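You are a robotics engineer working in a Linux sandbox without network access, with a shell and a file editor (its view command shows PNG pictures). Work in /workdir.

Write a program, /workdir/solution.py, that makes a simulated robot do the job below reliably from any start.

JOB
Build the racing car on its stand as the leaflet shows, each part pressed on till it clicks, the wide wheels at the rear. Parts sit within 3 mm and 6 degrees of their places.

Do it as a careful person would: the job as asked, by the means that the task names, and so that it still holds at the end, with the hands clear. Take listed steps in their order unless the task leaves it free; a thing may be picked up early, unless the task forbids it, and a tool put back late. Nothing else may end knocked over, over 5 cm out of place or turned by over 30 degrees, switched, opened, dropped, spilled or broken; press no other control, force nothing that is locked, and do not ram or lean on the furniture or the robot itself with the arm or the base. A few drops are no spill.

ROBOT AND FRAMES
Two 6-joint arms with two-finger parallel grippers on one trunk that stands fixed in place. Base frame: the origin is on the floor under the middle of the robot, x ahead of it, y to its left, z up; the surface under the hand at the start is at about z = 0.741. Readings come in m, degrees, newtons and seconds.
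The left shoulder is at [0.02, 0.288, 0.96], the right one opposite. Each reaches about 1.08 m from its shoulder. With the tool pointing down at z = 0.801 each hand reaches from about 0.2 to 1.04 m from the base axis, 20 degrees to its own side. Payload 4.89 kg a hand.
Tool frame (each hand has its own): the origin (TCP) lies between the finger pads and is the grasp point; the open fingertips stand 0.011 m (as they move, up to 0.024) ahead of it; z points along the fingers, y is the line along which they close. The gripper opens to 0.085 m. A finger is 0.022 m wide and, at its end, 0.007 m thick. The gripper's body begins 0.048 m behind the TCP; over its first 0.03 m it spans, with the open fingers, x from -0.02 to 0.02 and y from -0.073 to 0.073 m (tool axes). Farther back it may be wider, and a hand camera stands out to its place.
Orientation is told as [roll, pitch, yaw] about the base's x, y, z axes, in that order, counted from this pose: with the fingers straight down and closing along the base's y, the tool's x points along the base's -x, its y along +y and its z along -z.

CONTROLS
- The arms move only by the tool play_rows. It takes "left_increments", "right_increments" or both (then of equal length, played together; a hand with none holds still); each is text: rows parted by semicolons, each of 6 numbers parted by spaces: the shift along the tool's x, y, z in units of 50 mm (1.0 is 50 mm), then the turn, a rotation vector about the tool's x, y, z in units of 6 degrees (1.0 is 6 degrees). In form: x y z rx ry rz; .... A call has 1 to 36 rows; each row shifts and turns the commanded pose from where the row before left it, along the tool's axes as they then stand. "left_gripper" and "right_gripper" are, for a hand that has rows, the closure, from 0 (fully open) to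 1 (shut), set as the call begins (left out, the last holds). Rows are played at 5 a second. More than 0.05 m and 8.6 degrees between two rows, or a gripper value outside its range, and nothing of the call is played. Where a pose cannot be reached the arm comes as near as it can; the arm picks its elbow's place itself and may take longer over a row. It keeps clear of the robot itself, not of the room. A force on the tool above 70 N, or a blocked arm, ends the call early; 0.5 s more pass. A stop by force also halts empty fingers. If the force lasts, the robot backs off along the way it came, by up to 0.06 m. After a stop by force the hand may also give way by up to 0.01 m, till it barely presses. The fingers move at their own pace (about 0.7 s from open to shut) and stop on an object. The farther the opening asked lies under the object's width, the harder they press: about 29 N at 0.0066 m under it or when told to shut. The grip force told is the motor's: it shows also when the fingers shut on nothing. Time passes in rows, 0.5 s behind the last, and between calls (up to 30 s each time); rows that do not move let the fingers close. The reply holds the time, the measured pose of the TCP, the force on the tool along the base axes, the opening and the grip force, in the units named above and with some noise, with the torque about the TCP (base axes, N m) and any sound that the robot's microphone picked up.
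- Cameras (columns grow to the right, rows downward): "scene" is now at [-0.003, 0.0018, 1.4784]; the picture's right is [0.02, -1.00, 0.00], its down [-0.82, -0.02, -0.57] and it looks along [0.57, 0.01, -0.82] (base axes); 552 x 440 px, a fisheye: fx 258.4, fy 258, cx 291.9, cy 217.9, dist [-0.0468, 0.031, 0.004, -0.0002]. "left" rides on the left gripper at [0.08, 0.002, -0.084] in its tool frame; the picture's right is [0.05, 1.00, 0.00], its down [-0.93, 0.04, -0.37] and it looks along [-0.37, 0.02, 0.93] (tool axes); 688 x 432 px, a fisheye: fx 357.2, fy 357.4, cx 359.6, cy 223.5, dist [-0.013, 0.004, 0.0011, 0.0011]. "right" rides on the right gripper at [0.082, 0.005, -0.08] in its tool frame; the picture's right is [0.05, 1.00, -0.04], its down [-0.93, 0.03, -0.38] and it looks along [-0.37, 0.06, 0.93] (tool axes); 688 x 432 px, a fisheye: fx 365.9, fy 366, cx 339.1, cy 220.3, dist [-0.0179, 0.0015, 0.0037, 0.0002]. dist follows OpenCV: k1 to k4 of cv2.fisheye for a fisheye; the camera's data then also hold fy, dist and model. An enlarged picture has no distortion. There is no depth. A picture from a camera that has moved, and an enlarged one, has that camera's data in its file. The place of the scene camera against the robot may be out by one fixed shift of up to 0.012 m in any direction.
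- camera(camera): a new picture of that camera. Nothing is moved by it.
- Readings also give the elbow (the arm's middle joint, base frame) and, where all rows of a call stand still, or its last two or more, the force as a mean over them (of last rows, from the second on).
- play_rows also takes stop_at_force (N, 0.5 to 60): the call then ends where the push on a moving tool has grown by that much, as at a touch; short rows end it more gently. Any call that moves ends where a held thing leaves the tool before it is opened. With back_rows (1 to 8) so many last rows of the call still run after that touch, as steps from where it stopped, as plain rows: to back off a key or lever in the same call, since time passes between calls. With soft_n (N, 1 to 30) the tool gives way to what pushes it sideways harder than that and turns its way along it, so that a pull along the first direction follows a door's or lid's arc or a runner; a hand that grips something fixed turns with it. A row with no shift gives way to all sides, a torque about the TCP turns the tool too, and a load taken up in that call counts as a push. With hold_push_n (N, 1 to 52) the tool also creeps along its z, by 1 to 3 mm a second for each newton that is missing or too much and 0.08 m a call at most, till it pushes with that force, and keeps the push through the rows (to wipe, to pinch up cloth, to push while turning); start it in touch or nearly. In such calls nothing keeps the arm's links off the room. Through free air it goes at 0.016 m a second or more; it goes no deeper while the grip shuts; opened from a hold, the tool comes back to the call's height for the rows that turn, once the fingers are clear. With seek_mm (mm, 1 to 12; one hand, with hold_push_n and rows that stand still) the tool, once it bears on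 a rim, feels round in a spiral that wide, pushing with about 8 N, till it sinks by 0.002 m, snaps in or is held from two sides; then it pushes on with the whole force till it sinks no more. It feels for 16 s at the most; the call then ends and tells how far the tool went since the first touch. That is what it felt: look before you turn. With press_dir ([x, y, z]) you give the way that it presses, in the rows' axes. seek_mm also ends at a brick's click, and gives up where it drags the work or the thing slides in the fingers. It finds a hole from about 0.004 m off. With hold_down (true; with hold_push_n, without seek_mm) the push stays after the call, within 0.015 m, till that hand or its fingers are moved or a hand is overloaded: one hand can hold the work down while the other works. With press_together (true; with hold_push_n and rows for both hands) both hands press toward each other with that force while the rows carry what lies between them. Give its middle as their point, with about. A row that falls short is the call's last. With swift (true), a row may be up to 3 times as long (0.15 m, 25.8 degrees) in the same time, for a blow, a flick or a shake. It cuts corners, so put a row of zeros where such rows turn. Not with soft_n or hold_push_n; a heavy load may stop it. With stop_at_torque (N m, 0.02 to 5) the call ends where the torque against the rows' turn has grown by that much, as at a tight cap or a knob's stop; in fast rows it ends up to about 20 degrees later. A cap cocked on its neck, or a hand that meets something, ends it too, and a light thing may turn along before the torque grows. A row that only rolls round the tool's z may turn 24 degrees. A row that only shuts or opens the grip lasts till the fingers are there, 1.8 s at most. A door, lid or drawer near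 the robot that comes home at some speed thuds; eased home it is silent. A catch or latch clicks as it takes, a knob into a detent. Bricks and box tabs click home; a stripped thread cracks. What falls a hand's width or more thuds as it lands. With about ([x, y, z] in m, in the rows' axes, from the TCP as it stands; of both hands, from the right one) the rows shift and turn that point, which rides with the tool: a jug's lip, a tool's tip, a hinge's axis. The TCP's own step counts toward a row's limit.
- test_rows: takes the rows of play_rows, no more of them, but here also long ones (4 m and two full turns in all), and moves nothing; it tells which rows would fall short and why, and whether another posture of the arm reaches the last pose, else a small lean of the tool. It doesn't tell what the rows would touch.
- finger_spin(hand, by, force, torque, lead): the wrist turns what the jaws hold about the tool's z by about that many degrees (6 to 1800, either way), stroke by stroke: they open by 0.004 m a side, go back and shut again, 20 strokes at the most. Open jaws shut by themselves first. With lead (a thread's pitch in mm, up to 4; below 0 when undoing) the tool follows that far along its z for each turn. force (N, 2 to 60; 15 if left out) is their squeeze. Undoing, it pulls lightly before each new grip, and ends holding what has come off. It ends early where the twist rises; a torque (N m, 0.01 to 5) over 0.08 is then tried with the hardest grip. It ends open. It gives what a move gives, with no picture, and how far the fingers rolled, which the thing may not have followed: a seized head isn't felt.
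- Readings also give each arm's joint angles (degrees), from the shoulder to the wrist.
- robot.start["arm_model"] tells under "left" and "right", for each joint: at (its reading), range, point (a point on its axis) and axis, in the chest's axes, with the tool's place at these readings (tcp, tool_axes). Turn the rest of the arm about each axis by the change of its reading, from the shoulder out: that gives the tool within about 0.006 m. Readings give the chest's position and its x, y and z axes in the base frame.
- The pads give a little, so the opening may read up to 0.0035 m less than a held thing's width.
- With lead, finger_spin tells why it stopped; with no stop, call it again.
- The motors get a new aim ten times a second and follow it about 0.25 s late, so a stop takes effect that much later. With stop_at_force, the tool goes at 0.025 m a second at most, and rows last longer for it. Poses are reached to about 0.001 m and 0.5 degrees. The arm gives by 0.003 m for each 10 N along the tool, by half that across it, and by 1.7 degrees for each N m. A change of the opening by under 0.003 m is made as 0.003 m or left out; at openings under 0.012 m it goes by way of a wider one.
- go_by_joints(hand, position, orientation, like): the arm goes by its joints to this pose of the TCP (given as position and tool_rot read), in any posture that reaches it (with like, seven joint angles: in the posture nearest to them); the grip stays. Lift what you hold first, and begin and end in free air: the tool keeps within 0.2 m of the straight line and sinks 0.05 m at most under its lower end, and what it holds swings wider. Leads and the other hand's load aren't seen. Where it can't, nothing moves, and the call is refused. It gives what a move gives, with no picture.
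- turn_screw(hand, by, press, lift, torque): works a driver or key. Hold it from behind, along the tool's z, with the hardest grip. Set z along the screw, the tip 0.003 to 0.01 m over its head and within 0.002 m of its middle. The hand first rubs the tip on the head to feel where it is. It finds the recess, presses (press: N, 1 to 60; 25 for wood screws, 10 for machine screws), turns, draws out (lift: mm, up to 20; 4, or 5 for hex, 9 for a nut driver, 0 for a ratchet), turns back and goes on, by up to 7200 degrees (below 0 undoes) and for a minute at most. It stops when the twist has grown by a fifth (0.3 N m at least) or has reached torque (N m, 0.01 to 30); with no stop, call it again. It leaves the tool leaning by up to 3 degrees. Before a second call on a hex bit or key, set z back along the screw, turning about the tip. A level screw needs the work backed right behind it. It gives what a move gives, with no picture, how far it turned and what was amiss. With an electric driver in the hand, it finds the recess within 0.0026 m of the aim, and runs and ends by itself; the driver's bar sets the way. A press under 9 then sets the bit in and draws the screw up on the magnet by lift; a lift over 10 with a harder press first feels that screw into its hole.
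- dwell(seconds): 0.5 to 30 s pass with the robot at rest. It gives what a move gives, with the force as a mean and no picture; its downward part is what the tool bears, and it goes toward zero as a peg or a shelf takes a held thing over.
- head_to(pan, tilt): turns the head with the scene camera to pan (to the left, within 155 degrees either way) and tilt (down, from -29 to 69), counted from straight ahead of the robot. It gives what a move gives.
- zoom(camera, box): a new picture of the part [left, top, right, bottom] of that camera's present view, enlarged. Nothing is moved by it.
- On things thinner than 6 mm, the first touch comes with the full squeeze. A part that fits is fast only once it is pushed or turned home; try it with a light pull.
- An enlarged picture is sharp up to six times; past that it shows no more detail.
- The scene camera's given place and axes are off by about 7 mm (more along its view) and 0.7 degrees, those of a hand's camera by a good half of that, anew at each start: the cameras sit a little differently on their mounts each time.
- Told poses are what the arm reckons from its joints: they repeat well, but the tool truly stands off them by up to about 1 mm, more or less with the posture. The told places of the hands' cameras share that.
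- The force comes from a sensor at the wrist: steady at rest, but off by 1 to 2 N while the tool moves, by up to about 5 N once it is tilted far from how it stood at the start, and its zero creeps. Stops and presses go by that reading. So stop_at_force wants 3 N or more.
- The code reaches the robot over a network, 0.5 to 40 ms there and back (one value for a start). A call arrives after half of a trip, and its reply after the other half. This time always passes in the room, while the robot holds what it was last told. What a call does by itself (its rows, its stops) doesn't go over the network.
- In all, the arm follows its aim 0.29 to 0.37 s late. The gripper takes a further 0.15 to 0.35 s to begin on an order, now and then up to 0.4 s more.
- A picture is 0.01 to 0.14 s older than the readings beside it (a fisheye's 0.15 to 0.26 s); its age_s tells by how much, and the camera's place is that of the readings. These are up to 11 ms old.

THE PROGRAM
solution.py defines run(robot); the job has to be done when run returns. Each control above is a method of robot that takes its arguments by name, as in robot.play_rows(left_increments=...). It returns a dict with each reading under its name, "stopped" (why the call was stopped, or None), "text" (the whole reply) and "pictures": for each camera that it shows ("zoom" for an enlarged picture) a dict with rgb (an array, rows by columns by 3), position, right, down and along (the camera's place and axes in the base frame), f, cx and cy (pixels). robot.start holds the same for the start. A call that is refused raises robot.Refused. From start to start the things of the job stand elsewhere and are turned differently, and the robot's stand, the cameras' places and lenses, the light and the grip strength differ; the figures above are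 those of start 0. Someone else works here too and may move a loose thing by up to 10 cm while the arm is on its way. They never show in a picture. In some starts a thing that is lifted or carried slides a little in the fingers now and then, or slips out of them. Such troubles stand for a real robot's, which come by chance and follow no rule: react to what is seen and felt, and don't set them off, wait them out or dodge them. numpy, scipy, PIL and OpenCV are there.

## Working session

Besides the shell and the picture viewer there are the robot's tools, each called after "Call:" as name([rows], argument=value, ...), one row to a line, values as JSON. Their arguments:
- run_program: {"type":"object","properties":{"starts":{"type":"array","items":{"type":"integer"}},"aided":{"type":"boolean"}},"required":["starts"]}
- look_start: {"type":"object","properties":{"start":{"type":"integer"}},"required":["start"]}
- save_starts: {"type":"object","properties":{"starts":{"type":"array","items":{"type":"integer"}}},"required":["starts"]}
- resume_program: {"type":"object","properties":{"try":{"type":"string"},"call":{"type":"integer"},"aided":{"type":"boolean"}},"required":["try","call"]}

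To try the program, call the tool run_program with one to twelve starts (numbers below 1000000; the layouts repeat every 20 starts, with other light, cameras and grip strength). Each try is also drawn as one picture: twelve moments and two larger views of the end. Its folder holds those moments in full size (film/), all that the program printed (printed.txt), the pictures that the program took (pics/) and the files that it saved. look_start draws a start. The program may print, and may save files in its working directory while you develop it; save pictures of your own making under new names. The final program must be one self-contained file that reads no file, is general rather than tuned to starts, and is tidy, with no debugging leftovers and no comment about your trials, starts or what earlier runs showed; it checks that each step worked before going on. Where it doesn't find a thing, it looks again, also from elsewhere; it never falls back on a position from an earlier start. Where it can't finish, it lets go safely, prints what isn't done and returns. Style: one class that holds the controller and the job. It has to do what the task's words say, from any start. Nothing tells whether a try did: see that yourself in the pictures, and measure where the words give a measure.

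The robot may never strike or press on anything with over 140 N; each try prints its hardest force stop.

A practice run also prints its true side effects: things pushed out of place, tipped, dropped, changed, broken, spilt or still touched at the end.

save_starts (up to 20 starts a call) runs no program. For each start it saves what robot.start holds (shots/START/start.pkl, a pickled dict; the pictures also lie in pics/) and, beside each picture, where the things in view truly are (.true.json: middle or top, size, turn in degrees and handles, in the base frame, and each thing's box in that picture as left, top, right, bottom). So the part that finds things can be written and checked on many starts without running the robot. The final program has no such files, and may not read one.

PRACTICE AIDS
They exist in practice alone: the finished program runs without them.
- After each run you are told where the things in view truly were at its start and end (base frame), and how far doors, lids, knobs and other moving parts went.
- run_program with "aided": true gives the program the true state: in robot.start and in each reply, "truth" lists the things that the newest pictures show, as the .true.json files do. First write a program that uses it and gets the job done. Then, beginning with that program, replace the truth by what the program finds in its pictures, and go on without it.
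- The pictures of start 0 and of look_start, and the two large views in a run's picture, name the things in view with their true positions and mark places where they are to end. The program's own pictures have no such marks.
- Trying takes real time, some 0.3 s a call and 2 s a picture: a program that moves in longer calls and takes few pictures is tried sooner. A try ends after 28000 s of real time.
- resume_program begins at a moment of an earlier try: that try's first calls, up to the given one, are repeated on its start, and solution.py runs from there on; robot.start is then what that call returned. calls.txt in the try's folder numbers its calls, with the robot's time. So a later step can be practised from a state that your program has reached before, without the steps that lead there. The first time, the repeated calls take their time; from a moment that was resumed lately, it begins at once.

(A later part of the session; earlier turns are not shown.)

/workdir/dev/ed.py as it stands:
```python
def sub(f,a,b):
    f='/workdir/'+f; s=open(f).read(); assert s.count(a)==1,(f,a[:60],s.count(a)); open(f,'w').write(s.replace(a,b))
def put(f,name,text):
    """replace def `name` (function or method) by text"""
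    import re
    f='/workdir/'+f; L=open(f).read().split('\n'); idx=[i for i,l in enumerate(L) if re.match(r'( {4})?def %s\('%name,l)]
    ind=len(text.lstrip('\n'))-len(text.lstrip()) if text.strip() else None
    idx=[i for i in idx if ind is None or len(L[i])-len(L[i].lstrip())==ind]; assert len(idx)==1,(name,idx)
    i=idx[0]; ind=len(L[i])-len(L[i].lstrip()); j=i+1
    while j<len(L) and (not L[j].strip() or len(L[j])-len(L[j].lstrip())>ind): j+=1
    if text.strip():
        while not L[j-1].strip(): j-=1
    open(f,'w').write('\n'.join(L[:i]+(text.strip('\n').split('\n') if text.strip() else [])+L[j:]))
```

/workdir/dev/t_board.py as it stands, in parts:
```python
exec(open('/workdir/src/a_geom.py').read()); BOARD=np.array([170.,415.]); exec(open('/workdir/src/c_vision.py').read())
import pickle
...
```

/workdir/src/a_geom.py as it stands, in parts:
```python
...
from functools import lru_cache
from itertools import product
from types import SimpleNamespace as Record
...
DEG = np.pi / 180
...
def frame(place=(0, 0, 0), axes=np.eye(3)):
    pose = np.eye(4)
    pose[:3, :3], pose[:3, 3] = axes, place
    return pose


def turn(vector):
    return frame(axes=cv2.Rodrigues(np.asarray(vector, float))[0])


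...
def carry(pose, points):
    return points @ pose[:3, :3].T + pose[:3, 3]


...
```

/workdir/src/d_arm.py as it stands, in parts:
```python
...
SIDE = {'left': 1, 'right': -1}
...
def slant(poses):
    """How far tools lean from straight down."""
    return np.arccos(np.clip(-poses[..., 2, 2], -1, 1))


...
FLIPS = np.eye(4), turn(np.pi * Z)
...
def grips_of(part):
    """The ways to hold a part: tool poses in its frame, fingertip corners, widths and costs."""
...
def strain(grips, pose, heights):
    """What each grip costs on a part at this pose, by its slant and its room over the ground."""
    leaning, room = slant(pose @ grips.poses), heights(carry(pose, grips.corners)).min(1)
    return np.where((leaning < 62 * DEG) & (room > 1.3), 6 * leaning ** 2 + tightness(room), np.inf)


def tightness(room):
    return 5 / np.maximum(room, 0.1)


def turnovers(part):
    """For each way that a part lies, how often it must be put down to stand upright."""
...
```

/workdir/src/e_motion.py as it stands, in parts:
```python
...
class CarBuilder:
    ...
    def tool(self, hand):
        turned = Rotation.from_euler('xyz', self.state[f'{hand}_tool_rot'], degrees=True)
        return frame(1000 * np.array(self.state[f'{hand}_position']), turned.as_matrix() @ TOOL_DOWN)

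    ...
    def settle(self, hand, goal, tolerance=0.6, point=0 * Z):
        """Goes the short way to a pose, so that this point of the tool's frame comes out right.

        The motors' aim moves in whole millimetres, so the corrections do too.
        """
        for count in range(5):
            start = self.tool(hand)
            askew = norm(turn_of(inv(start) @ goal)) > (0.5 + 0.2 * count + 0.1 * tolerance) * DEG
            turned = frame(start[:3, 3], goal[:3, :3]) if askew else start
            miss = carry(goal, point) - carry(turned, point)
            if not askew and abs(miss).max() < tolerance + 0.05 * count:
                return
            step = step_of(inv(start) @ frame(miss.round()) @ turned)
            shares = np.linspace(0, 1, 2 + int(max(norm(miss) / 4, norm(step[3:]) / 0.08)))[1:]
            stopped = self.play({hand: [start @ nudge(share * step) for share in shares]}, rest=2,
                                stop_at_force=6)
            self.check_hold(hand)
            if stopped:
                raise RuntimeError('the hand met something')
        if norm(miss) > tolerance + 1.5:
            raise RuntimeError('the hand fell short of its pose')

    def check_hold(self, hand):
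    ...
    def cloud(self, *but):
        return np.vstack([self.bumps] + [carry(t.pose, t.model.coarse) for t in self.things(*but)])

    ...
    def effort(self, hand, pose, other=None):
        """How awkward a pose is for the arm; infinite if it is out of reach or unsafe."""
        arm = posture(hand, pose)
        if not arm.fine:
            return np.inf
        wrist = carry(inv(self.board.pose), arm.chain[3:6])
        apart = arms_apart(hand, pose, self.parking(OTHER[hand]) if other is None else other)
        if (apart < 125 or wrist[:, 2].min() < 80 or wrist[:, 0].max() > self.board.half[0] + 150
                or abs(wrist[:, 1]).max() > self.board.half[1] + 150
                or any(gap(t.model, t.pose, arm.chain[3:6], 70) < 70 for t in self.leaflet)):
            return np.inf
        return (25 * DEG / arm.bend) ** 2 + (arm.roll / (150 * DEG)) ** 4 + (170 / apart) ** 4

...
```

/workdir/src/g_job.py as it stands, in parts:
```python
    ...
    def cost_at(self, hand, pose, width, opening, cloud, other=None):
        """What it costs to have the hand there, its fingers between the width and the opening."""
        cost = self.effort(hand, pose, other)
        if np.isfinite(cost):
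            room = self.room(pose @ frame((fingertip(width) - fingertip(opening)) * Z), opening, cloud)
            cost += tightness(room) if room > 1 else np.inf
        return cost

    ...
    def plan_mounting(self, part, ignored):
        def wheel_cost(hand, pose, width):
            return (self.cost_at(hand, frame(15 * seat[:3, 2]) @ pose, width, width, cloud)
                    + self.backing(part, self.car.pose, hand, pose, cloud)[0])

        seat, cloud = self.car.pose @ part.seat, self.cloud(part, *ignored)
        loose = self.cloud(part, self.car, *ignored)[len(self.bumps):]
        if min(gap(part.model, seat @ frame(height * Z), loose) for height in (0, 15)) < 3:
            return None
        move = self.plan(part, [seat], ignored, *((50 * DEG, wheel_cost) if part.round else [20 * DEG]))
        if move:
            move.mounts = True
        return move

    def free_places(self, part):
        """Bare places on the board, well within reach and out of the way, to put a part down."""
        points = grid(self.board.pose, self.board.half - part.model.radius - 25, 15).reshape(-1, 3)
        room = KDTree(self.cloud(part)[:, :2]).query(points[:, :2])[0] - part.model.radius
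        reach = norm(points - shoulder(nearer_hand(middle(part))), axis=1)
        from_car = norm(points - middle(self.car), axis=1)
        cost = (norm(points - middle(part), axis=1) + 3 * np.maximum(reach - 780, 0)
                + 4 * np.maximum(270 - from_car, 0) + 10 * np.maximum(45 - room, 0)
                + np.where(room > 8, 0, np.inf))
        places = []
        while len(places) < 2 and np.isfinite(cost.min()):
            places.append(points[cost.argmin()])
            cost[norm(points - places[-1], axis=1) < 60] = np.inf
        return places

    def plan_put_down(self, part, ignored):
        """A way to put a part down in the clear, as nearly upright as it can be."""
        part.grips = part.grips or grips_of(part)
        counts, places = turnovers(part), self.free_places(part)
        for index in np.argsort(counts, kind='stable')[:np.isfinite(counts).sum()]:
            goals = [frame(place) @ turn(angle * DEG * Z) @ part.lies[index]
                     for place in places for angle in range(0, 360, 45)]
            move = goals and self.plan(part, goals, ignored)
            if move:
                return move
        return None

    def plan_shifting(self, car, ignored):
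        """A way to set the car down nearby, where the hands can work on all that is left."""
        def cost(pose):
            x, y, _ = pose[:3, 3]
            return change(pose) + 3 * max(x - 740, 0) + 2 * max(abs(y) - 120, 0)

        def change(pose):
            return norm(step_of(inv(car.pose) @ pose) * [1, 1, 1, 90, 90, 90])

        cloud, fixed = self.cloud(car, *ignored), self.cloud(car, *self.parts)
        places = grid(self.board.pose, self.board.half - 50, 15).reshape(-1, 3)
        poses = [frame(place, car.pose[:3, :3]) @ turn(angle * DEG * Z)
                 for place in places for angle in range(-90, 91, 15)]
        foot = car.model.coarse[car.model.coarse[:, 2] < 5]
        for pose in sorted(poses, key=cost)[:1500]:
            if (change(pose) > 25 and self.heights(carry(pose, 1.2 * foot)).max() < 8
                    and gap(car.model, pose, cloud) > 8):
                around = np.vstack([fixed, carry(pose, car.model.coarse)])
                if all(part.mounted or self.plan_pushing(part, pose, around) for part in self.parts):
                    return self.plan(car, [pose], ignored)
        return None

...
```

```bash
cd /workdir/dev; python3 - <<'EOF'
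from ed import *
put('src/g_job.py','plan','''
    def plan(self, part, start, goals, ignored, steepest=np.pi, extra=lambda *_: 0):
        """The easiest way to take a part to one of the goals, which differ in place and yaw only."""
        @lru_cache(maxsize=None)
        def placing(hand, flip, k):
            width, poses = grips.widths[k], [goal @ grips.poses[k] @ FLIPS[flip] for goal in goals]
            each = [self.cost_at(hand, pose, width, width + 6, there) for pose in poses]
            best = np.argmin(each)
            more = extra(hand, poses[best], width) if np.isfinite(each[best]) else 0
            return each[best] + more, goals[best]

        grips = part.grips = part.grips or grips_of(part)
        there = self.cloud(part, *ignored)
        here = np.vstack([there, carry(start, part.model.coarse)])
        starts = [start @ twin for twin in part.twins]
        costs = grips.costs + strain(grips, goals[0], self.heights)
        costs[slant(goals[0] @ grips.poses) > steepest] = np.inf
        costs = np.array([costs + strain(grips, pose, self.heights) for pose in starts])
        move, least = None, np.inf
        for (twin, k), hand, flip in product(cheapest(costs, 600), SIDE, (0, 1)):
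            cost, grip, width = costs[twin, k], grips.poses[k] @ FLIPS[flip], grips.widths[k]
            if cost + 1.5 >= least:
                break
            if len(goals) == 1 and cost + placing(hand, flip, k)[0] + 1 >= least:
                continue
            taking, opening = min((self.cost_at(hand, starts[twin] @ grip, width, wider, here), wider)
                                  for wider in (width + 14, width + 8))
            if cost + taking < least and cost + taking + placing(hand, flip, k)[0] < least:
                least = cost + taking + placing(hand, flip, k)[0]
                move = Record(part=part, hand=hand, grip=grip, width=width, opening=opening,
                              start=starts[twin], goal=placing(hand, flip, k)[1], mounts=False)
        return move
''')
put('src/g_job.py','plan_put_down','''
    def plan_put_down(self, part, ignored):
        """A way to put a part down in the clear: upright, or so that it can be set upright next."""
        part.grips = part.grips or grips_of(part)
        counts, places = turnovers(part), self.free_places(part)
        goals = [[frame(place) @ turn(angle * DEG * Z) @ lie
                  for place in places for angle in range(0, 360, 45)] for lie in part.lies]
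        for (index,) in cheapest(counts, 100) if places else []:
            choices = goals[index]
            move = self.plan(part, part.pose, choices, ignored)
            if move and counts[index] == 1:
                choices = list(islice((g for g in choices if self.plan(part, g, goals[0], [])), 3))
                move = choices and self.plan(part, part.pose, choices, ignored)
            if move:
                return move
        return None
''')
sub('src/g_job.py',"move = self.plan(part, [seat], ignored, *((50 * DEG, wheel_cost) if part.round else [20 * DEG]))","limits = (50 * DEG, wheel_cost) if part.round else (20 * DEG,)\n        move = self.plan(part, part.pose, [seat], ignored, *limits)")
sub('src/g_job.py',"self.plan(car, [pose], ignored)","self.plan(car, car.pose, [pose], ignored)")
sub('src/g_job.py',"while len(places) < 2","while len(places) < 3")
sub('src/g_job.py',"places[-1], axis=1) < 60]","places[-1], axis=1) < 80]")
sub('src/a_geom.py',"import product","import islice, product")
sub('src/d_arm.py',"def tightness(",'''def cheapest(costs, count):
    """Indices of the finite costs in rising order, thinned out more and more as they rise."""
    finite = np.isfinite(costs).sum()
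    ranks = np.unique((np.arange(count) / count) ** 2 * finite // 1).astype(int)[:finite]
    return list(zip(*np.unravel_index(costs.argsort(None, 'stable')[ranks], costs.shape)))


def tightness(''')
sub('src/e_motion.py','''        if (apart < 125 or wrist[:, 2].min() < 80 or wrist[:, 0].max() > self.board.half[0] + 150
                or abs(wrist[:, 1]).max() > self.board.half[1] + 150
                or any(''','''        beyond = (abs(wrist[:, 1]) > self.board.half[1] + 150) & (abs(arm.chain[3:6, 1]) > 460)
        if (apart < 125 or wrist[:, 2].min() < 80 or wrist[:, 0].max() > self.board.half[0] + 150
                or beyond.any() or any(''')
sub('src/e_motion.py','''            if stopped:
                raise RuntimeError('the hand met something')
        if norm(miss)''','''            if stopped:
                if norm(carry(goal, point) - carry(self.tool(hand), point)) > 2.5:
                    raise RuntimeError('the hand met something')
                return
        if norm(miss)''')
EOF
timeout 570 python3 t_plan.py "range(0,20,2)" 0 > o1 2>&1 & timeout 570 python3 t_plan.py "range(1,20,2)" 0; wait; cat o1
```

```text
1 60s radi:CHASr0/0:CHASr0/0:CHASr0/0:CHASr0/0:CHASr0/0 dash:l45/45 wing:r40/45 fron:FRONl0/0(18s) rear:r30/0
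3 38s radi:l16/16:l29/60 dash:l45/45 wing:r40/45 rear:l15/15 rear:r15/15
5 33s radi:l1/1:l29/60 dash:r45/45 wing:r39/45 rear:REARr0/0 fron:l15/15 rear:r15/15
7 35s dash:r30/60 wing:r25/60:r15/15 rear:CHASl0/0 rear:l15/15
9 108s radi:l29/60 seat:l30/30:r15/15 dash:l45/45 hoop:r15/15 wing:r39/45 rear:r0/0:r0/0:r0/0:r0/0:r0/0(56s) fron:CHASr0/0:l21/15 rear:r33/15:r15/15(23s)
11 47s radi:l29/60 dash:r30/60 wing:r39/45 nose:r15/15 rear:FRONr0/0(23s) rear:r15/15
13 28s radi:r29/60 dash:r0/0:r45/45 wing:r25/60 rear:l21/15
15 59s radi:l1/1:l29/60 dash:l0/0:l30/60 engi:r15/15 wing:r25/60:r0/0:r0/0:r0/0:r0/0 nose:l15/15 rear:r0/0:l33/15(16s) fron:CHASr0/0
17 36s radi:l14/14:l59/30 FAIL(ok from [633. 367. 751.]) dash:l30/60 engi:r15/15 wing:r40/45 rear:l21/15 fron:r15/15 rear:CHASl0/0
19 36s radi:l1/1:l29/60 dash:l45/45 hoop:r15/15 wing:r25/60 fron:CHASr0/0:r15/15
0 35s radi:l1/1:l29/60 dash:l0/0:l45/45 hoop:l15/15 wing:r39/45 rear:l21/15 fron:CHASr0/0:r15/15 rear:r30/0
2 83s radi:l1/1:l59/30 dash:l45/45 wing:r24/60 rear:REARr0/0:l33/15(35s) rear:FRONl0/0:r15/15(20s)
4 36s radi:l1/1:l29/60 dash:l45/45 wing:r24/60 nose:l15/15 rear:CHASr0/0 rear:l15/15
6 42s radi:l29/60 seat:r15/15 dash:l0/0:l45/45 hoop:r15/15 wing:r24/60 nose:l15/15 rear:REARr0/0:l30/0(17s) fron:l15/15 rear:r15/15
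8 45s radi:l44/45 dash:l30/60 wing:r39/45 rear:REARr0/0(12s) fron:l15/15
10 42s radi:l29/60 dash:l0/0:l45/45 inta:r15/15 gear:r15/15 wing:r39/45:r15/15 rear:r30/30 fron:l21/15
12 31s radi:l1/1:l29/60 dash:l45/45 wing:r39/45 rear:l15/15 fron:l15/15 rear:r15/15
14 30s radi:l29/60 dash:r45/45 hoop:r15/15 wing:r24/60 rear:l21/15 fron:r15/15
16 43s radi:l44/45 dash:l45/45 engi:l15/15 inta:r15/15 wing:r40/45 rear:CHASl0/0:REARr15/15:l21/15 fron:r21/15
18 37s radi:l1/1:r59/30 dash:l0/0:l45/45 hoop:r15/15 wing:r25/60 nose:l15/15 fron:l21/15
```

```bash
cd /workdir && ls -la src dev runs | head -100 && wc -l src/*.py && cat dev/build.sh
```

```text
dev:
total 5792
drwxr-xr-x 2 agent agent    4096 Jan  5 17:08 .
drwxr-xr-x 9 agent agent    4096 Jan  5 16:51 ..
-rw-r--r-- 1 agent agent    3151 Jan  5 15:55 base.py
-rwxr-xr-x 1 agent agent     345 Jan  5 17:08 build.sh
-rw-r--r-- 1 agent agent    3121 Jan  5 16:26 cal.pkl
-rw-r--r-- 1 agent agent 5771586 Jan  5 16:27 col.pkl
-rw-r--r-- 1 agent agent    2147 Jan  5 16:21 collect.py
-rw-r--r-- 1 agent agent    6514 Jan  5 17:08 debug.py
-rw-r--r-- 1 agent agent     832 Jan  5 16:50 ed.py
-rw-r--r-- 1 agent agent    6384 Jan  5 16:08 fitshape.py
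-rw-r--r-- 1 agent agent     307 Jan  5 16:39 go_search.sh
-rw-r--r-- 1 agent agent    1925 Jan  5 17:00 lib.py
-rw-r--r-- 1 agent agent    1851 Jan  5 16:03 mini.py
-rwxr-xr-x 1 agent agent     757 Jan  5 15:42 mont.py
-rw-r--r-- 1 agent agent     963 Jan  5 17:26 o1
-rw-r--r-- 1 agent agent    6325 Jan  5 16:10 pm.py
-rw-r--r-- 1 agent agent     717 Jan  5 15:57 rect.py
-rw-r--r-- 1 agent agent   14048 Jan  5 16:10 state.pkl
-rw-r--r-- 1 agent agent    1100 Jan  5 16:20 t_board.py
-rw-r--r-- 1 agent agent    1071 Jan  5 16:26 t_cal.py
-rw-r--r-- 1 agent agent    2677 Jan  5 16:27 t_col.py
-rw-r--r-- 1 agent agent    2807 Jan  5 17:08 t_plan.py
-rw-r--r-- 1 agent agent    2418 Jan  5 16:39 t_search.py
-rw-r--r-- 1 agent agent     831 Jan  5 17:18 t_tmp.py
-rw-r--r-- 1 agent agent    1693 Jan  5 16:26 t_true.py
-rw-r--r-- 1 agent agent   21878 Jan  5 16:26 true.pkl
-rw-r--r-- 1 agent agent     256 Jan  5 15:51 truth.py
-rw-r--r-- 1 agent agent     505 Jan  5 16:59 x_probe.py

runs:
total 88
drwxr-xr-x 22 agent agent 4096 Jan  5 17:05 .
drwxr-xr-x  9 agent agent 4096 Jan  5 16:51 ..
drwxr-xr-x  3 agent agent 4096 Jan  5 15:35 002_start0
drwxr-xr-x  4 agent agent 4096 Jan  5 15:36 003_start0
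drwxr-xr-x  4 agent agent 4096 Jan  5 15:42 004_start0
drwxr-xr-x  4 agent agent 4096 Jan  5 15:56 006_start0
drwxr-xr-x  4 agent agent 4096 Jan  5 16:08 007_start3
drwxr-xr-x  4 agent agent 4096 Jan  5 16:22 009_start0
drwxr-xr-x  4 agent agent 4096 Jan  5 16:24 010_start21
drwxr-xr-x  4 agent agent 4096 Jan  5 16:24 010_start22
drwxr-xr-x  4 agent agent 4096 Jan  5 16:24 010_start24
drwxr-xr-x  4 agent agent 4096 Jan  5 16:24 010_start25
drwxr-xr-x  4 agent agent 4096 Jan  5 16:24 010_start27
drwxr-xr-x  4 agent agent 4096 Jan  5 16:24 010_start29
drwxr-xr-x  4 agent agent 4096 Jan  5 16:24 010_start30
drwxr-xr-x  4 agent agent 4096 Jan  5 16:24 010_start31
drwxr-xr-x  4 agent agent 4096 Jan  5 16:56 011_start0
drwxr-xr-x  4 agent agent 4096 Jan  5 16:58 012_start0
drwxr-xr-x  4 agent agent 4096 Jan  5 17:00 013_start0
drwxr-xr-x  4 agent agent 4096 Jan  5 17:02 014_start0
drwxr-xr-x  4 agent agent 4096 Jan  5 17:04 015_start0
drwxr-xr-x  4 agent agent 4096 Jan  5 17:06 016_start0

src:
total 112
drwxr-xr-x 2 agent agent  4096 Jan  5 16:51 .
drwxr-xr-x 9 agent agent  4096 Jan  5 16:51 ..
-rw-r--r-- 1 agent agent 10304 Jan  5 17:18 a_geom.py
-rw-r--r-- 1 agent agent  9983 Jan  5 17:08 b_models.py
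-rw-r--r-- 1 agent agent  9794 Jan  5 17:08 c_vision.py
-rw-r--r-- 1 agent agent 14577 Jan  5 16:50 c_vision2.py
-rw-r--r-- 1 agent agent  7873 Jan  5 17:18 d_arm.py
-rw-r--r-- 1 agent agent  8676 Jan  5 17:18 e_motion.py
-rw-r--r-- 1 agent agent 10938 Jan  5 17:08 f_seeing.py
-rw-r--r-- 1 agent agent 19348 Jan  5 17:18 g_job.py
  244 src/a_geom.py
  208 src/b_models.py
  201 src/c_vision.py
  280 src/c_vision2.py
  172 src/d_arm.py
  173 src/e_motion.py
  215 src/f_seeing.py
  392 src/g_job.py
 1885 total
#!/bin/bash
# build.sh final | build.sh [RESUME path] [ONLY names,] [extra file]
cd /workdir
if [ "$1" = final ]; then cat src/[a-z]_*.py > solution.py
else (cat src/[a-z]_*.py dev/debug.py $3; echo "RESUME='$1'; ONLY=[n for n in '$2'.split(',') if n]; TROUBLES=${T:-3}") > solution.py; fi
python3 -m py_compile solution.py && wc -l solution.py
```

```bash
cd /workdir && cat src/a_*.py src/b_*.py
```

```text
"""Builds the racing car kit on its stand.

Lengths are in millimetres, angles in radians, and poses are 4 x 4 matrices.
Every thing is known as a set of convex solids. Their edges are matched to the
pictures to find its pose, and their surfaces keep the hands clear of it.
"""
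from functools import lru_cache
from itertools import islice, product
from types import SimpleNamespace as Record

import cv2
import numpy as np
from numpy.lib.stride_tricks import sliding_window_view
from numpy.linalg import inv, norm
from scipy.linalg import block_diag
from scipy.spatial import ConvexHull, KDTree
from scipy.spatial.distance import cdist
from scipy.spatial.transform import Rotation

X, Y, Z = np.eye(3)
DEG = np.pi / 180


# ---------------------------------------------------------------- poses

def unit(v):
    v = np.asarray(v, float)
    return v / np.maximum(norm(v, axis=-1, keepdims=True), 1e-12)


def frame(place=(0, 0, 0), axes=np.eye(3)):
    pose = np.eye(4)
    pose[:3, :3], pose[:3, 3] = axes, place
    return pose


def turn(vector):
    return frame(axes=cv2.Rodrigues(np.asarray(vector, float))[0])


def turn_of(pose):
    return Rotation.from_matrix(pose[:3, :3]).as_rotvec()


def carry(pose, points):
    return points @ pose[:3, :3].T + pose[:3, 3]


def nudge(step):
    """The pose for six numbers: a shift and a rotation vector."""
    return frame(step[:3]) @ turn(step[3:6])


def step_of(pose):
    return np.r_[pose[:3, 3], turn_of(pose)]


def heading(angle):
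    return np.array([np.cos(angle), np.sin(angle), 0.0])


def across(axis):
    """Two unit vectors square to the axis and to each other."""
    first = unit(np.cross(Y if abs(axis[1]) < 0.9 * norm(axis) else Z, axis))
    return first, np.cross(unit(axis), first)


# ---------------------------------------------------------------- shapes

def solid(paint, points, rounding=0.0, seen=1.0):
    """The hull of the points, grown by the rounding; seen weighs its edges."""
    return Record(paint=paint, points=np.array(points, float), rounding=rounding, seen=seen)


def box(paint, xs, ys, zs, rounding=0.0, seen=1.0):
    spans = [(-s, s) if np.isscalar(s) else sorted(s) for s in (xs, ys, zs)]
    corners = product(*[(low + rounding, high - rounding) for low, high in spans])
    return solid(paint, list(corners), rounding, seen)


def mirrored(paint, points, rounding=0.0, seen=1.0):
    return solid(paint, [(x, s * y, z) for x, y, z in points for s in (-1, 1)], rounding, seen)


def ring(centre, axis, radius, count):
    u, v = across(np.asarray(axis, float))
    angles = np.arange(count)[:, None] * 2 * np.pi / count
    return np.asarray(centre) + radius * (np.cos(angles) * u + np.sin(angles) * v)


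def lathed(paint, foot, axis, profile, count=12, seen=1.0):
    rings = [ring(foot + height * axis, axis, radius, count) for radius, height in profile]
    return solid(paint, np.vstack(rings), 0.0, seen)


def rods(paint, path, radius, seen=1.0):
    path = np.array(path, float)
    return [solid(paint, np.vstack([ring(p, b - a, 0.01, 3) for p in (a, b)]), radius, seen)
            for a, b in zip(path, path[1:])]


def facets(piece):
    """A solid's bounding planes, and its edges as ends and face normals."""
    hull = ConvexHull(piece.points)
    edges, bevels = [], []
    for i, neighbours in enumerate(hull.neighbors):
        for k, j in enumerate(neighbours):
            first, second = hull.equations[i, :3], hull.equations[j, :3]
            if i < j and first @ second < 0.99999:
                a, b = piece.points[np.delete(hull.simplices[i], k)]
                edges.append((a, b, first, second))
                if piece.rounding > 0.6:
                    bevels.append(np.r_[unit(first + second), -unit(first + second) @ a])
    planes = np.unique(np.round(np.vstack([hull.equations] + bevels), 5) + 0.0, axis=0)
    return planes - [0, 0, 0, piece.rounding], edges


def skin(piece, spacing):
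    """Evenly spread points on a solid's faces, each with its normal."""
    hull = ConvexHull(piece.points)
    corners = piece.points[hull.simplices]
    sides = corners[:, 1:] - corners[:, :1]
    areas = np.cumsum(norm(np.cross(sides[:, 0], sides[:, 1]), axis=1)) / 2
    order = np.arange(int(areas[-1] / spacing ** 2)) + 0.5
    face = np.searchsorted(areas, order * spacing ** 2)
    share = order[:, None] * [0.7548777, 0.5698403] % 1
    share = np.where(share.sum(1, keepdims=True) > 1, 1 - share, share)
    normals = hull.equations[face, :3]
    points = corners[face, 0] + np.einsum('nk,nkd->nd', share, sides[face])
    return np.hstack([points + piece.rounding * normals, normals])


def shape(pieces, scale=1.0, spacing=1.5):
    """Samples a set of solids for matching, sight lines and clearances."""
    pieces = [solid(p.paint, p.points * scale, p.rounding * scale, p.seen) for p in pieces]
    planes, lines, faces = [], [], []
    for index, piece in enumerate(pieces):
        bounds, edges = facets(piece)
        planes.append(bounds)
        for a, b, first, second in edges:
            length = norm(b - a)
            if length > 0.45:
                count = max(1, round(length / spacing))
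                crease = -0.4 < first @ second < 0.82
                sharp = crease * (1.0 if piece.rounding < 0.6 else 0.15)
                row = np.r_[unit(b - a), first, second, piece.rounding, sharp,
                            piece.seen * length / count, index]
                points = a + (np.arange(count)[:, None] + 0.5) / count * (b - a)
                lines.append(np.hstack([points, np.tile(row, (count, 1))]))
        points = skin(piece, 1.4 * spacing)
        faces.append(np.c_[points, np.full(len(points), index)])
    lines, faces = np.vstack(lines), np.vstack(faces)

    def exposed(points, owner):
        buried = np.zeros(len(points), bool)
        for index, bounds in enumerate(planes):
            buried |= (owner != index) & ((points @ bounds[:, :3].T + bounds[:, 3]).max(1) < 0)
        return ~buried

    outward = unit(lines[:, 6:9] + lines[:, 9:12])
    rim = lines[:, :3] + lines[:, 12:13] * outward
    keep = exposed(rim + 0.05 * outward, lines[:, 15])
    lines, rim = lines[keep], rim[keep]
    faces = faces[exposed(faces[:, :3] + 0.05 * faces[:, 3:6], faces[:, 6])]
    centres = np.array([(p.points.min(0) + p.points.max(0)) / 2 for p in pieces])
    cloud = np.vstack([rim, faces[:, :3]])
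    middle = (cloud.min(0) + cloud.max(0)) / 2
    return Record(
        planes=planes, centres=centres, middle=middle, radius=norm(cloud - middle, axis=1).max(),
        reaches=np.array([norm(p.points - c, axis=1).max() + p.rounding
                          for p, c in zip(pieces, centres)]),
        at=lines[:, :3], tangent=lines[:, 3:6], first=lines[:, 6:9], second=lines[:, 9:12],
        rounding=lines[:, 12], sharp=lines[:, 13], weight=lines[:, 14],
        owner=lines[:, 15].astype(int), rim=rim, cloud=cloud,
        spots=faces[:, :3], normals=faces[:, 3:6], spot_owner=faces[:, 6].astype(int),
        coarse=cloud[np.unique((cloud // 3) @ [1, 1e3, 1e6], return_index=True)[1]],
        corners=np.vstack([p.points for p in pieces]),
        paints=[p.paint for p in pieces], sketches={})


def hidden(model, points, eyes, owner=None):
    """Which sight lines from the points to the eyes the model cuts, in its own frame."""
    rays = eyes - points
    ways = unit(rays)
    ahead = ways @ model.centres.T - np.sum(ways * points, 1)[:, None]
    apart = (np.sum(points ** 2, 1)[:, None] - 2 * points @ model.centres.T
             + np.sum(model.centres ** 2, 1) - np.maximum(ahead, 0) ** 2)
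    near = apart < model.reaches ** 2
    if owner is not None:
        near[np.arange(len(points)), owner] = False
    cut = np.zeros(len(points), bool)
    for index in np.flatnonzero(near.any(0)):
        rows = np.flatnonzero(near[:, index] & ~cut)
        planes = model.planes[index]
        height = planes[:, :3] @ points[rows].T + planes[:, 3:] + 0.03
        slope = planes[:, :3] @ rays[rows].T + 1e-9
        when = -height / slope
        enters = np.where(slope < 0, when, 0).max(0, initial=0)
        cut[rows] = enters < np.where(slope > 0, when, 1).min(0, initial=1)
    return cut


def contour(model, eye):
    """Edge samples that face the eye: their numbers, places and weights."""
    rays = eye - model.at
    first = np.einsum('nd,nd->n', rays, model.first) > 0
    second = np.einsum('nd,nd->n', rays, model.second) > 0
    outline = first != second
    weight = model.weight * np.where(outline, 1.0, 0.5 * first * model.sharp)
    rows = np.flatnonzero(weight > 0)
    side = unit(np.cross(model.tangent[rows], rays[rows]))
    side *= np.sign(np.sum(side * (model.first[rows] + model.second[rows]), 1))[:, None]
    points = np.where(outline[rows, None], model.at[rows] + model.rounding[rows, None] * side,
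                      model.rim[rows])
    return rows, points, weight[rows]


def gap(model, pose, points, least=25.0):
    """How near the points come to a model, if nearer than the least given."""
    local = carry(inv(pose), points)
    squares = (local ** 2).sum(1)
    for planes, centre, reach in zip(model.planes, model.centres, model.reaches):
        near = local[squares - 2 * local @ centre + centre @ centre < (reach + max(least, 0)) ** 2]
        least = (planes[:, :3] @ near.T + planes[:, 3:]).max(0).min(initial=least)
    return least


def rests(model, is_round=False):
    """The poses in which a model lies still on z = 0, the most upright first."""
    hull = ConvexHull(model.cloud)
    corners = model.cloud[hull.vertices] - model.spots.mean(0)
    ups = []
    for up in sorted(-hull.equations[:, :3], key=lambda up: -(corners @ up).min()):
        known = any(abs(up[2] - old[2]) < 0.1 if is_round else up @ old > 0.94 for old in ups)
        if not known:
            tipped = unit(ring(up, up, 0.07, 16))
            if (corners @ tipped.T).min(0).max() < (corners @ up).min() + 0.03:
                ups.append(up)
    poses = []
    for up in sorted(ups, key=lambda up: abs(up[2]) if is_round else -up[2]):
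        up = np.array([norm(up[:2]), 0, up[2]]) if is_round else up
        pose = frame(axes=np.array([*across(up), up])) @ frame(-model.middle)
        poses.append(frame(-carry(pose, model.cloud)[:, 2].min() * Z) @ pose)
    return poses


# ---------------------------------------------------------------- the kit
# Nominal sizes; their common scale is measured. The car's x points to its rear
# and its z up from the stand's foot. A part has the car's axes and its origin
# between its holes; a wheel's z points outward along its axle.

BOARD = np.array([170.0, 415.0])
BOARD_THICKNESS = 12.0
OPEN = 85
PAINTS = {  # hues against the board's own, and how widely they scatter
    'grey': ([-0.34, -0.02, -0.1], [0.08, 0.04, 0.3]),
    'slate': ([-0.26, -0.03, -0.66], [0.11, 0.04, 0.28]),
    'black': ([-0.33, -0.03, -1.18], [0.11, 0.05, 0.38]),
    'steel': ([-0.08, -0.01, -0.33], [0.14, 0.03, 0.24]),
    'green': ([0.04, 0.39, -0.86], [0.22, 0.17, 0.28]),
    'yellow': ([-1.54, 0.43, -0.24], [0.35, 0.14, 0.25]),
    'gold': ([-1.5, 0.33, -0.85], [0.5, 0.14, 0.32]),
    'tan': ([-1.2, -0.02, -0.68], [0.24, 0.11, 0.33]),
    'red': ([-1.39, -0.51, -0.64], [0.3, 0.2, 0.25]),
}
FRONT_AXLE, REAR_AXLE, HUB_FACE = -84, 106, 54


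def pegs(paint, places):
    profile = [(2.4, 0), (2.4, 5.8), (1.3, 7)]
    return [lathed(paint, np.array(place), Z, profile, 10) for place in places]


def holes(places):
    return [lathed('black', np.array([x, y, 0]), Z, [(2.8, -0.1), (2.8, 0.2)], seen=2)
            for x, y in places]


def chassis():
    outline = [(-144, 16), (-130, 20.4), (-95, 24.9), (-51, 27), (100, 27), (145, 17)]
    pieces = [mirrored('grey', [(x, y, z) for x, y in outline for z in (30, 36)]),
              box('black', (-107, 126), 28.5, (0, 14), 2, seen=0.2),
              box('grey', (-98, -66.3), 12, (35, 48), 2.5)]
    pieces += pegs('grey', [(x, 0, 36) for x in (0, 24, 63, 91, 112, 134)])
    for s in (-1, 1):
        pairs = [(-114, 7), (-54, 14), (-39, 11), (44, 13)]
        pieces += pegs('grey', [(x, s * y, 36) for x, y in pairs])
        pieces.append(box('green', (-47, 36), (23 * s, 27 * s), (30, 58), 1))
        for x in (FRONT_AXLE, REAR_AXLE):
            pieces.append(box('black', (x - 7.8, x + 7.8), (39.2 * s, 53.8 * s), (34.3, 49.7), 0.4))
            wishbone = [(x - 13, 25 * s, 36), (x, 41 * s, 42), (x + 13, 25 * s, 36)]
            pieces += rods('steel', wishbone, 1.2, seen=0)
    return pieces


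def radiator():
    return ([box('tan', 5.9, 13, (0, 8), 0.3), box('tan', 6, 12.9, (8, 14.8), 1)]
            + holes([(0, -7), (0, 7)]))


def seat():
    back = [(10.2, 17.9, 10), (20.3, 17.9, 10), (15, 18, 42), (20.1, 18, 42)]
    return [box('tan', 22, 20, (0, 8.2), 0.3), box('tan', (-22, 20), 20, (8, 11.3), 1.5),
            mirrored('tan', back, 2)]


def dashboard():
    panel = [(x, y, z) for x in (-6.6, 3.3) for y, z in [(20.5, 8.5), (20.5, 25.6), (11.9, 32.4)]]
    steering = ring((13, 0, 21), X, 11.1, 14)
    dials = [lathed('grey', np.array([3.8, y, 26]), X, [(r, -0.1), (r, 0.2)])
             for y, r in [(0, 4), (11, 3), (-11, 3)]]
    return ([box('black', 7, 21, (0, 8), 0.3), mirrored('black', panel, 0.5)] + dials
            + rods('red', [*steering, steering[0]], 1.4, seen=0.5))


def hoop():
    half = [(0, 18, 8), (0, 17.4, 45.5), (0, 8.6, 61.5)]
    tube = half + [(0, 0, 63)] + [(x, -y, z) for x, y, z in half[::-1]]
    return ([box('steel', 6.4, 22, (0, 10.8), 0.5), box('steel', 6, 17.1, (6, 44.5), 1)]
            + rods('steel', tube, 2.2))


def engine():
    block = [(x, y, z) for x in (-22.3, 22.3) for y, z in [(14.7, 8.5), (22.5, 20.5), (22.2, 27.5)]]
    covers = [box('red', 21.9, (13.2 * s, 22.9 * s), (28, 32.8), 1.2) for s in (-1, 1)]
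    return ([box('grey', 22.9, 15, (0, 8), 0.3), mirrored('grey', block, 0.5)] + covers
            + pegs('grey', [(-11, 0, 28), (11, 0, 28)]))


def intake():
    trumpets = [lathed('gold', np.array([x, y, 0]), Z, [(2.2, 15), (3.7, 23.7), (3.7, 24)], 10, 0.3)
                for x in (-15, -5, 5, 15) for y in (-6, 6)]
    return [box('gold', 20, 11.4, (0, 15), 0.3)] + trumpets


def gearbox():
    return ([box('slate', 21, 14, (0, 8.2), 0.3), box('slate', 21, 14, (8, 20), 1.6),
             box('slate', (-21, -11), 14, (19, 28), 2.5)]
            + pegs('slate', [(-1, 0, 20), (13, 0, 20)]))


def wing():
    blade = [(-16.3, 43.5, 34.6), (-16.3, 43.5, 40.7), (15.5, 43.5, 36.5), (15.5, 43.5, 43.1)]
    plate = [(-16.9, 32), (-16.9, 42.8), (6.2, 47.9), (17.8, 47.9), (17.8, 32.1)]
    ends = [solid('green', [(x, s * y, z) for x, z in plate for y in (44.1, 46)]) for s in (-1, 1)]
    return [box('black', 14, 13, (0, 8), 0.3), box('black', 11.1, 5, (7, 36), 1),
            mirrored('yellow', blade, 1)] + ends


def nose():
    sections = [(-90, 16.3, 16.1), (-76, 20.3, 20.2), (-41, 24.7, 25), (6, 26.9, 27.9)]
    shell = [(x, w * np.cos(a) ** 0.6, h * np.sin(a) ** 0.6)
             for x, w, h in sections for a in np.linspace(0, np.pi / 2, 9)]
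    stripe = [(x, y * w, z * h + 0.1) for x, w, h in sections
              for y, z in [(0.383, 0.96), (0.383, 0.988), (0.19, 1), (0, 1)]]
    return [mirrored('green', shell), mirrored('yellow', stripe)]


def wheel(paint, radius, half):
    tyre = [(radius - 3, -half), (radius, 3 - half), (radius, half - 3), (radius - 3, half)]
    hub = [(15.2, -half - 0.2), (14.5, half + 0.2)]
    axle = [(2.45, half), (2.45, half + 9), (1.45, half + 10)]
    return [lathed('black', 0 * Z, Z, tyre, 36), lathed(paint, 0 * Z, Z, hub, 24, seen=0.6),
            lathed('grey', 0 * Z, -Z, axle, seen=3)]


def kind(pieces, jaws, twins=1, ups=(Z,)):
    """jaws: closing axis, middle of the grip, width and cost of each way to hold a part.

    twins: how many turns about z leave it the same. ups: what mostly points up as it lies.
    """
    twins = [turn(2 * np.pi * k / twins * Z) for k in range(twins)]
    return Record(pieces=pieces, jaws=jaws, round=len(twins) > 2, twins=twins,
                  ups=[carry(twin, up) for twin in twins for up in ups])


KIT = {
    'chassis': kind(chassis(), [(Y, (6, 0, 50), 54, 0)]),
    'nose': kind(nose(), [(Y, (-8, 0, 10), 52.5, 0), (Y, (-30, 0, 10), 50.5, 2),
                          (Z, (-20, 0, 13.3), 26.6, 0)]),
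    'wing': kind(wing(), [(X, (-0.4, 0, 39), 33.8, 0), (Y, (4, 0, 16), 10, 1),
                          (Y, (0, 0, 6), 26, 2), (Z, (0, 0, 21.8), 43.6, 1)], 1, [X, Z]),
    'engine': kind(engine(), [(Y, (0, 0, 25), 46, 0), (X, (0, 0, 20), 45.7, 2)], 2),
    'rear wheel': kind(wheel('gold', 27.95, 13), [(Y, (0, 0, 0), 55.9, 0)], 24, [X]),
    'front wheel': kind(wheel('steel', 24.9, 9.5), [(Y, (0, 0, 0), 49.8, 0)], 24, [X]),
    'dashboard': kind(dashboard(), [(X, (3.65, 0, 21), 21.5, 0), (Y, (-1.5, 0, 17), 42, 0)],
                      1, [X, Z]),
    'seat': kind(seat(), [(Y, (16, 0, 33), 40, 0.5), (Y, (4, 0, 10), 40, 0),
                          (X, (0, 0, 5), 44, 2)]),
    'intake': kind(intake(), [(Y, (0, 0, 11), 22.8, 0), (X, (0, 0, 9), 40, 1)], 2),
    'gearbox': kind(gearbox(), [(Y, (0, 0, 12), 28, 0), (X, (0, 0, 11), 42, 1)]),
    'radiator': kind(radiator(), [(Y, (0, 0, 8), 26, 0), (X, (0, 0, 8), 12, 1)], 2, [X, Z]),
    'hoop': kind(hoop(), [(Y, (0, 0, 36), 39.5, 0), (X, (0, 0, 30), 12, 0.5)], 2),
}
LEAFLET = [
    ('radiator', (-114, 0, 36)),
    ('seat', (12, 0, 36)), ('dashboard', (-39, 0, 36)),
    ('engine', (77, 0, 36)), ('hoop', (44, 0, 36)),
    ('intake', (77, 0, 64)), ('gearbox', (123, 0, 36)),
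    ('wing', (129, 0, 56)), ('nose', (-54, 0, 36)),
    ('rear wheel', (REAR_AXLE, -67, 42)), ('front wheel', (FRONT_AXLE, -63.5, 42)),
    ('rear wheel', (REAR_AXLE, 67, 42)), ('front wheel', (FRONT_AXLE, 63.5, 42)),
]


def part_of(name, scale, place=(0, 0, 0)):
    """A part of the kit with its seat on the car. Where it lies isn't known yet."""
    part = Record(**vars(KIT[name]), name=name, model=shape(KIT[name].pieces, scale),
                  pose=None, last_seen=None, mounted=False, mistakes=[], grips=None)
    part.lies = rests(part.model, part.round)[:1 if name == 'chassis' else None]
    part.jaws = [(axis, scale * np.array(centre), scale * width, cost)
                 for axis, centre, width, cost in part.jaws]
    side = np.sign(place[1])
    part.seat = frame(scale * np.array(place), np.c_[Z, side * X, side * Y] if side else np.eye(3))
    return part


def fingertip(opening):
    """How far the fingertips stand ahead of the TCP."""
    return np.sqrt(57.5 ** 2 - (opening / 2 - 5.7) ** 2) - 33.0


def fingers(opening):
    tip, pieces = fingertip(opening), []
    pad = [(6.25 + 4.7 * np.cos(a), 4.7 - 4.7 * np.sin(a)) for a in np.linspace(0, np.pi / 2, 5)]
    back = [(6, 6.25), (11.6, 6.25), (13.6, 11.15), (13.6, 39), (6, 39)]
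    for s in (-1, 1):
        layers = [[(x, y, z) for x, z in pad + [(10.95, 37.4)] for y in layer]
                  for layer in [(0.05, 1.55), (1.55, 6.65)]]
        for points in layers + [[(6.8, y, z) for y, z in back]]:
            pieces.append(solid('black', [(k * x, s * (opening / 2 + y), tip - z)
                                          for x, y, z in points for k in (-1, 1)]))
    return pieces


@lru_cache(maxsize=None)
def gripper(opening, camera=True):
    """An envelope of the hand, for an opening in whole millimetres."""
    tip, half, wide = fingertip(opening), opening / 2, 63 + 12 * opening / 85
    pieces = [lathed('black', 0 * Z, -Z, [(40, 100), (44, 290)]),
              box('black', (-57, 0), 24, (-122, -81))]
    if camera:
        pieces += [box('black', (58, 106), 24, (-124, -76)), box('black', (0, 80), 20, (-132, -98))]
    for s in (-1, 1):
        back = [(half + 6, tip - 6), (half + 12, tip - 6), (half + 14, tip - 11),
                (half + 14, tip - 39), (half + 6, tip - 39)]
        links = [(half + 1, tip - 39), (half + 16, tip - 39), (half + 33, tip - 55), (wide, -75),
                 (wide, -98), (0, -98), (0, -48)]
        pieces += [box('black', 11, (s * half, s * (half + 7.5)), (tip - 38, tip)),
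                   solid('black', [(x, s * y, z) for x in (-7, 7) for y, z in back]),
                   solid('black', [(x, s * y, z) for x in (-20, 20) for y, z in links])]
    return shape(pieces, spacing=9)
```

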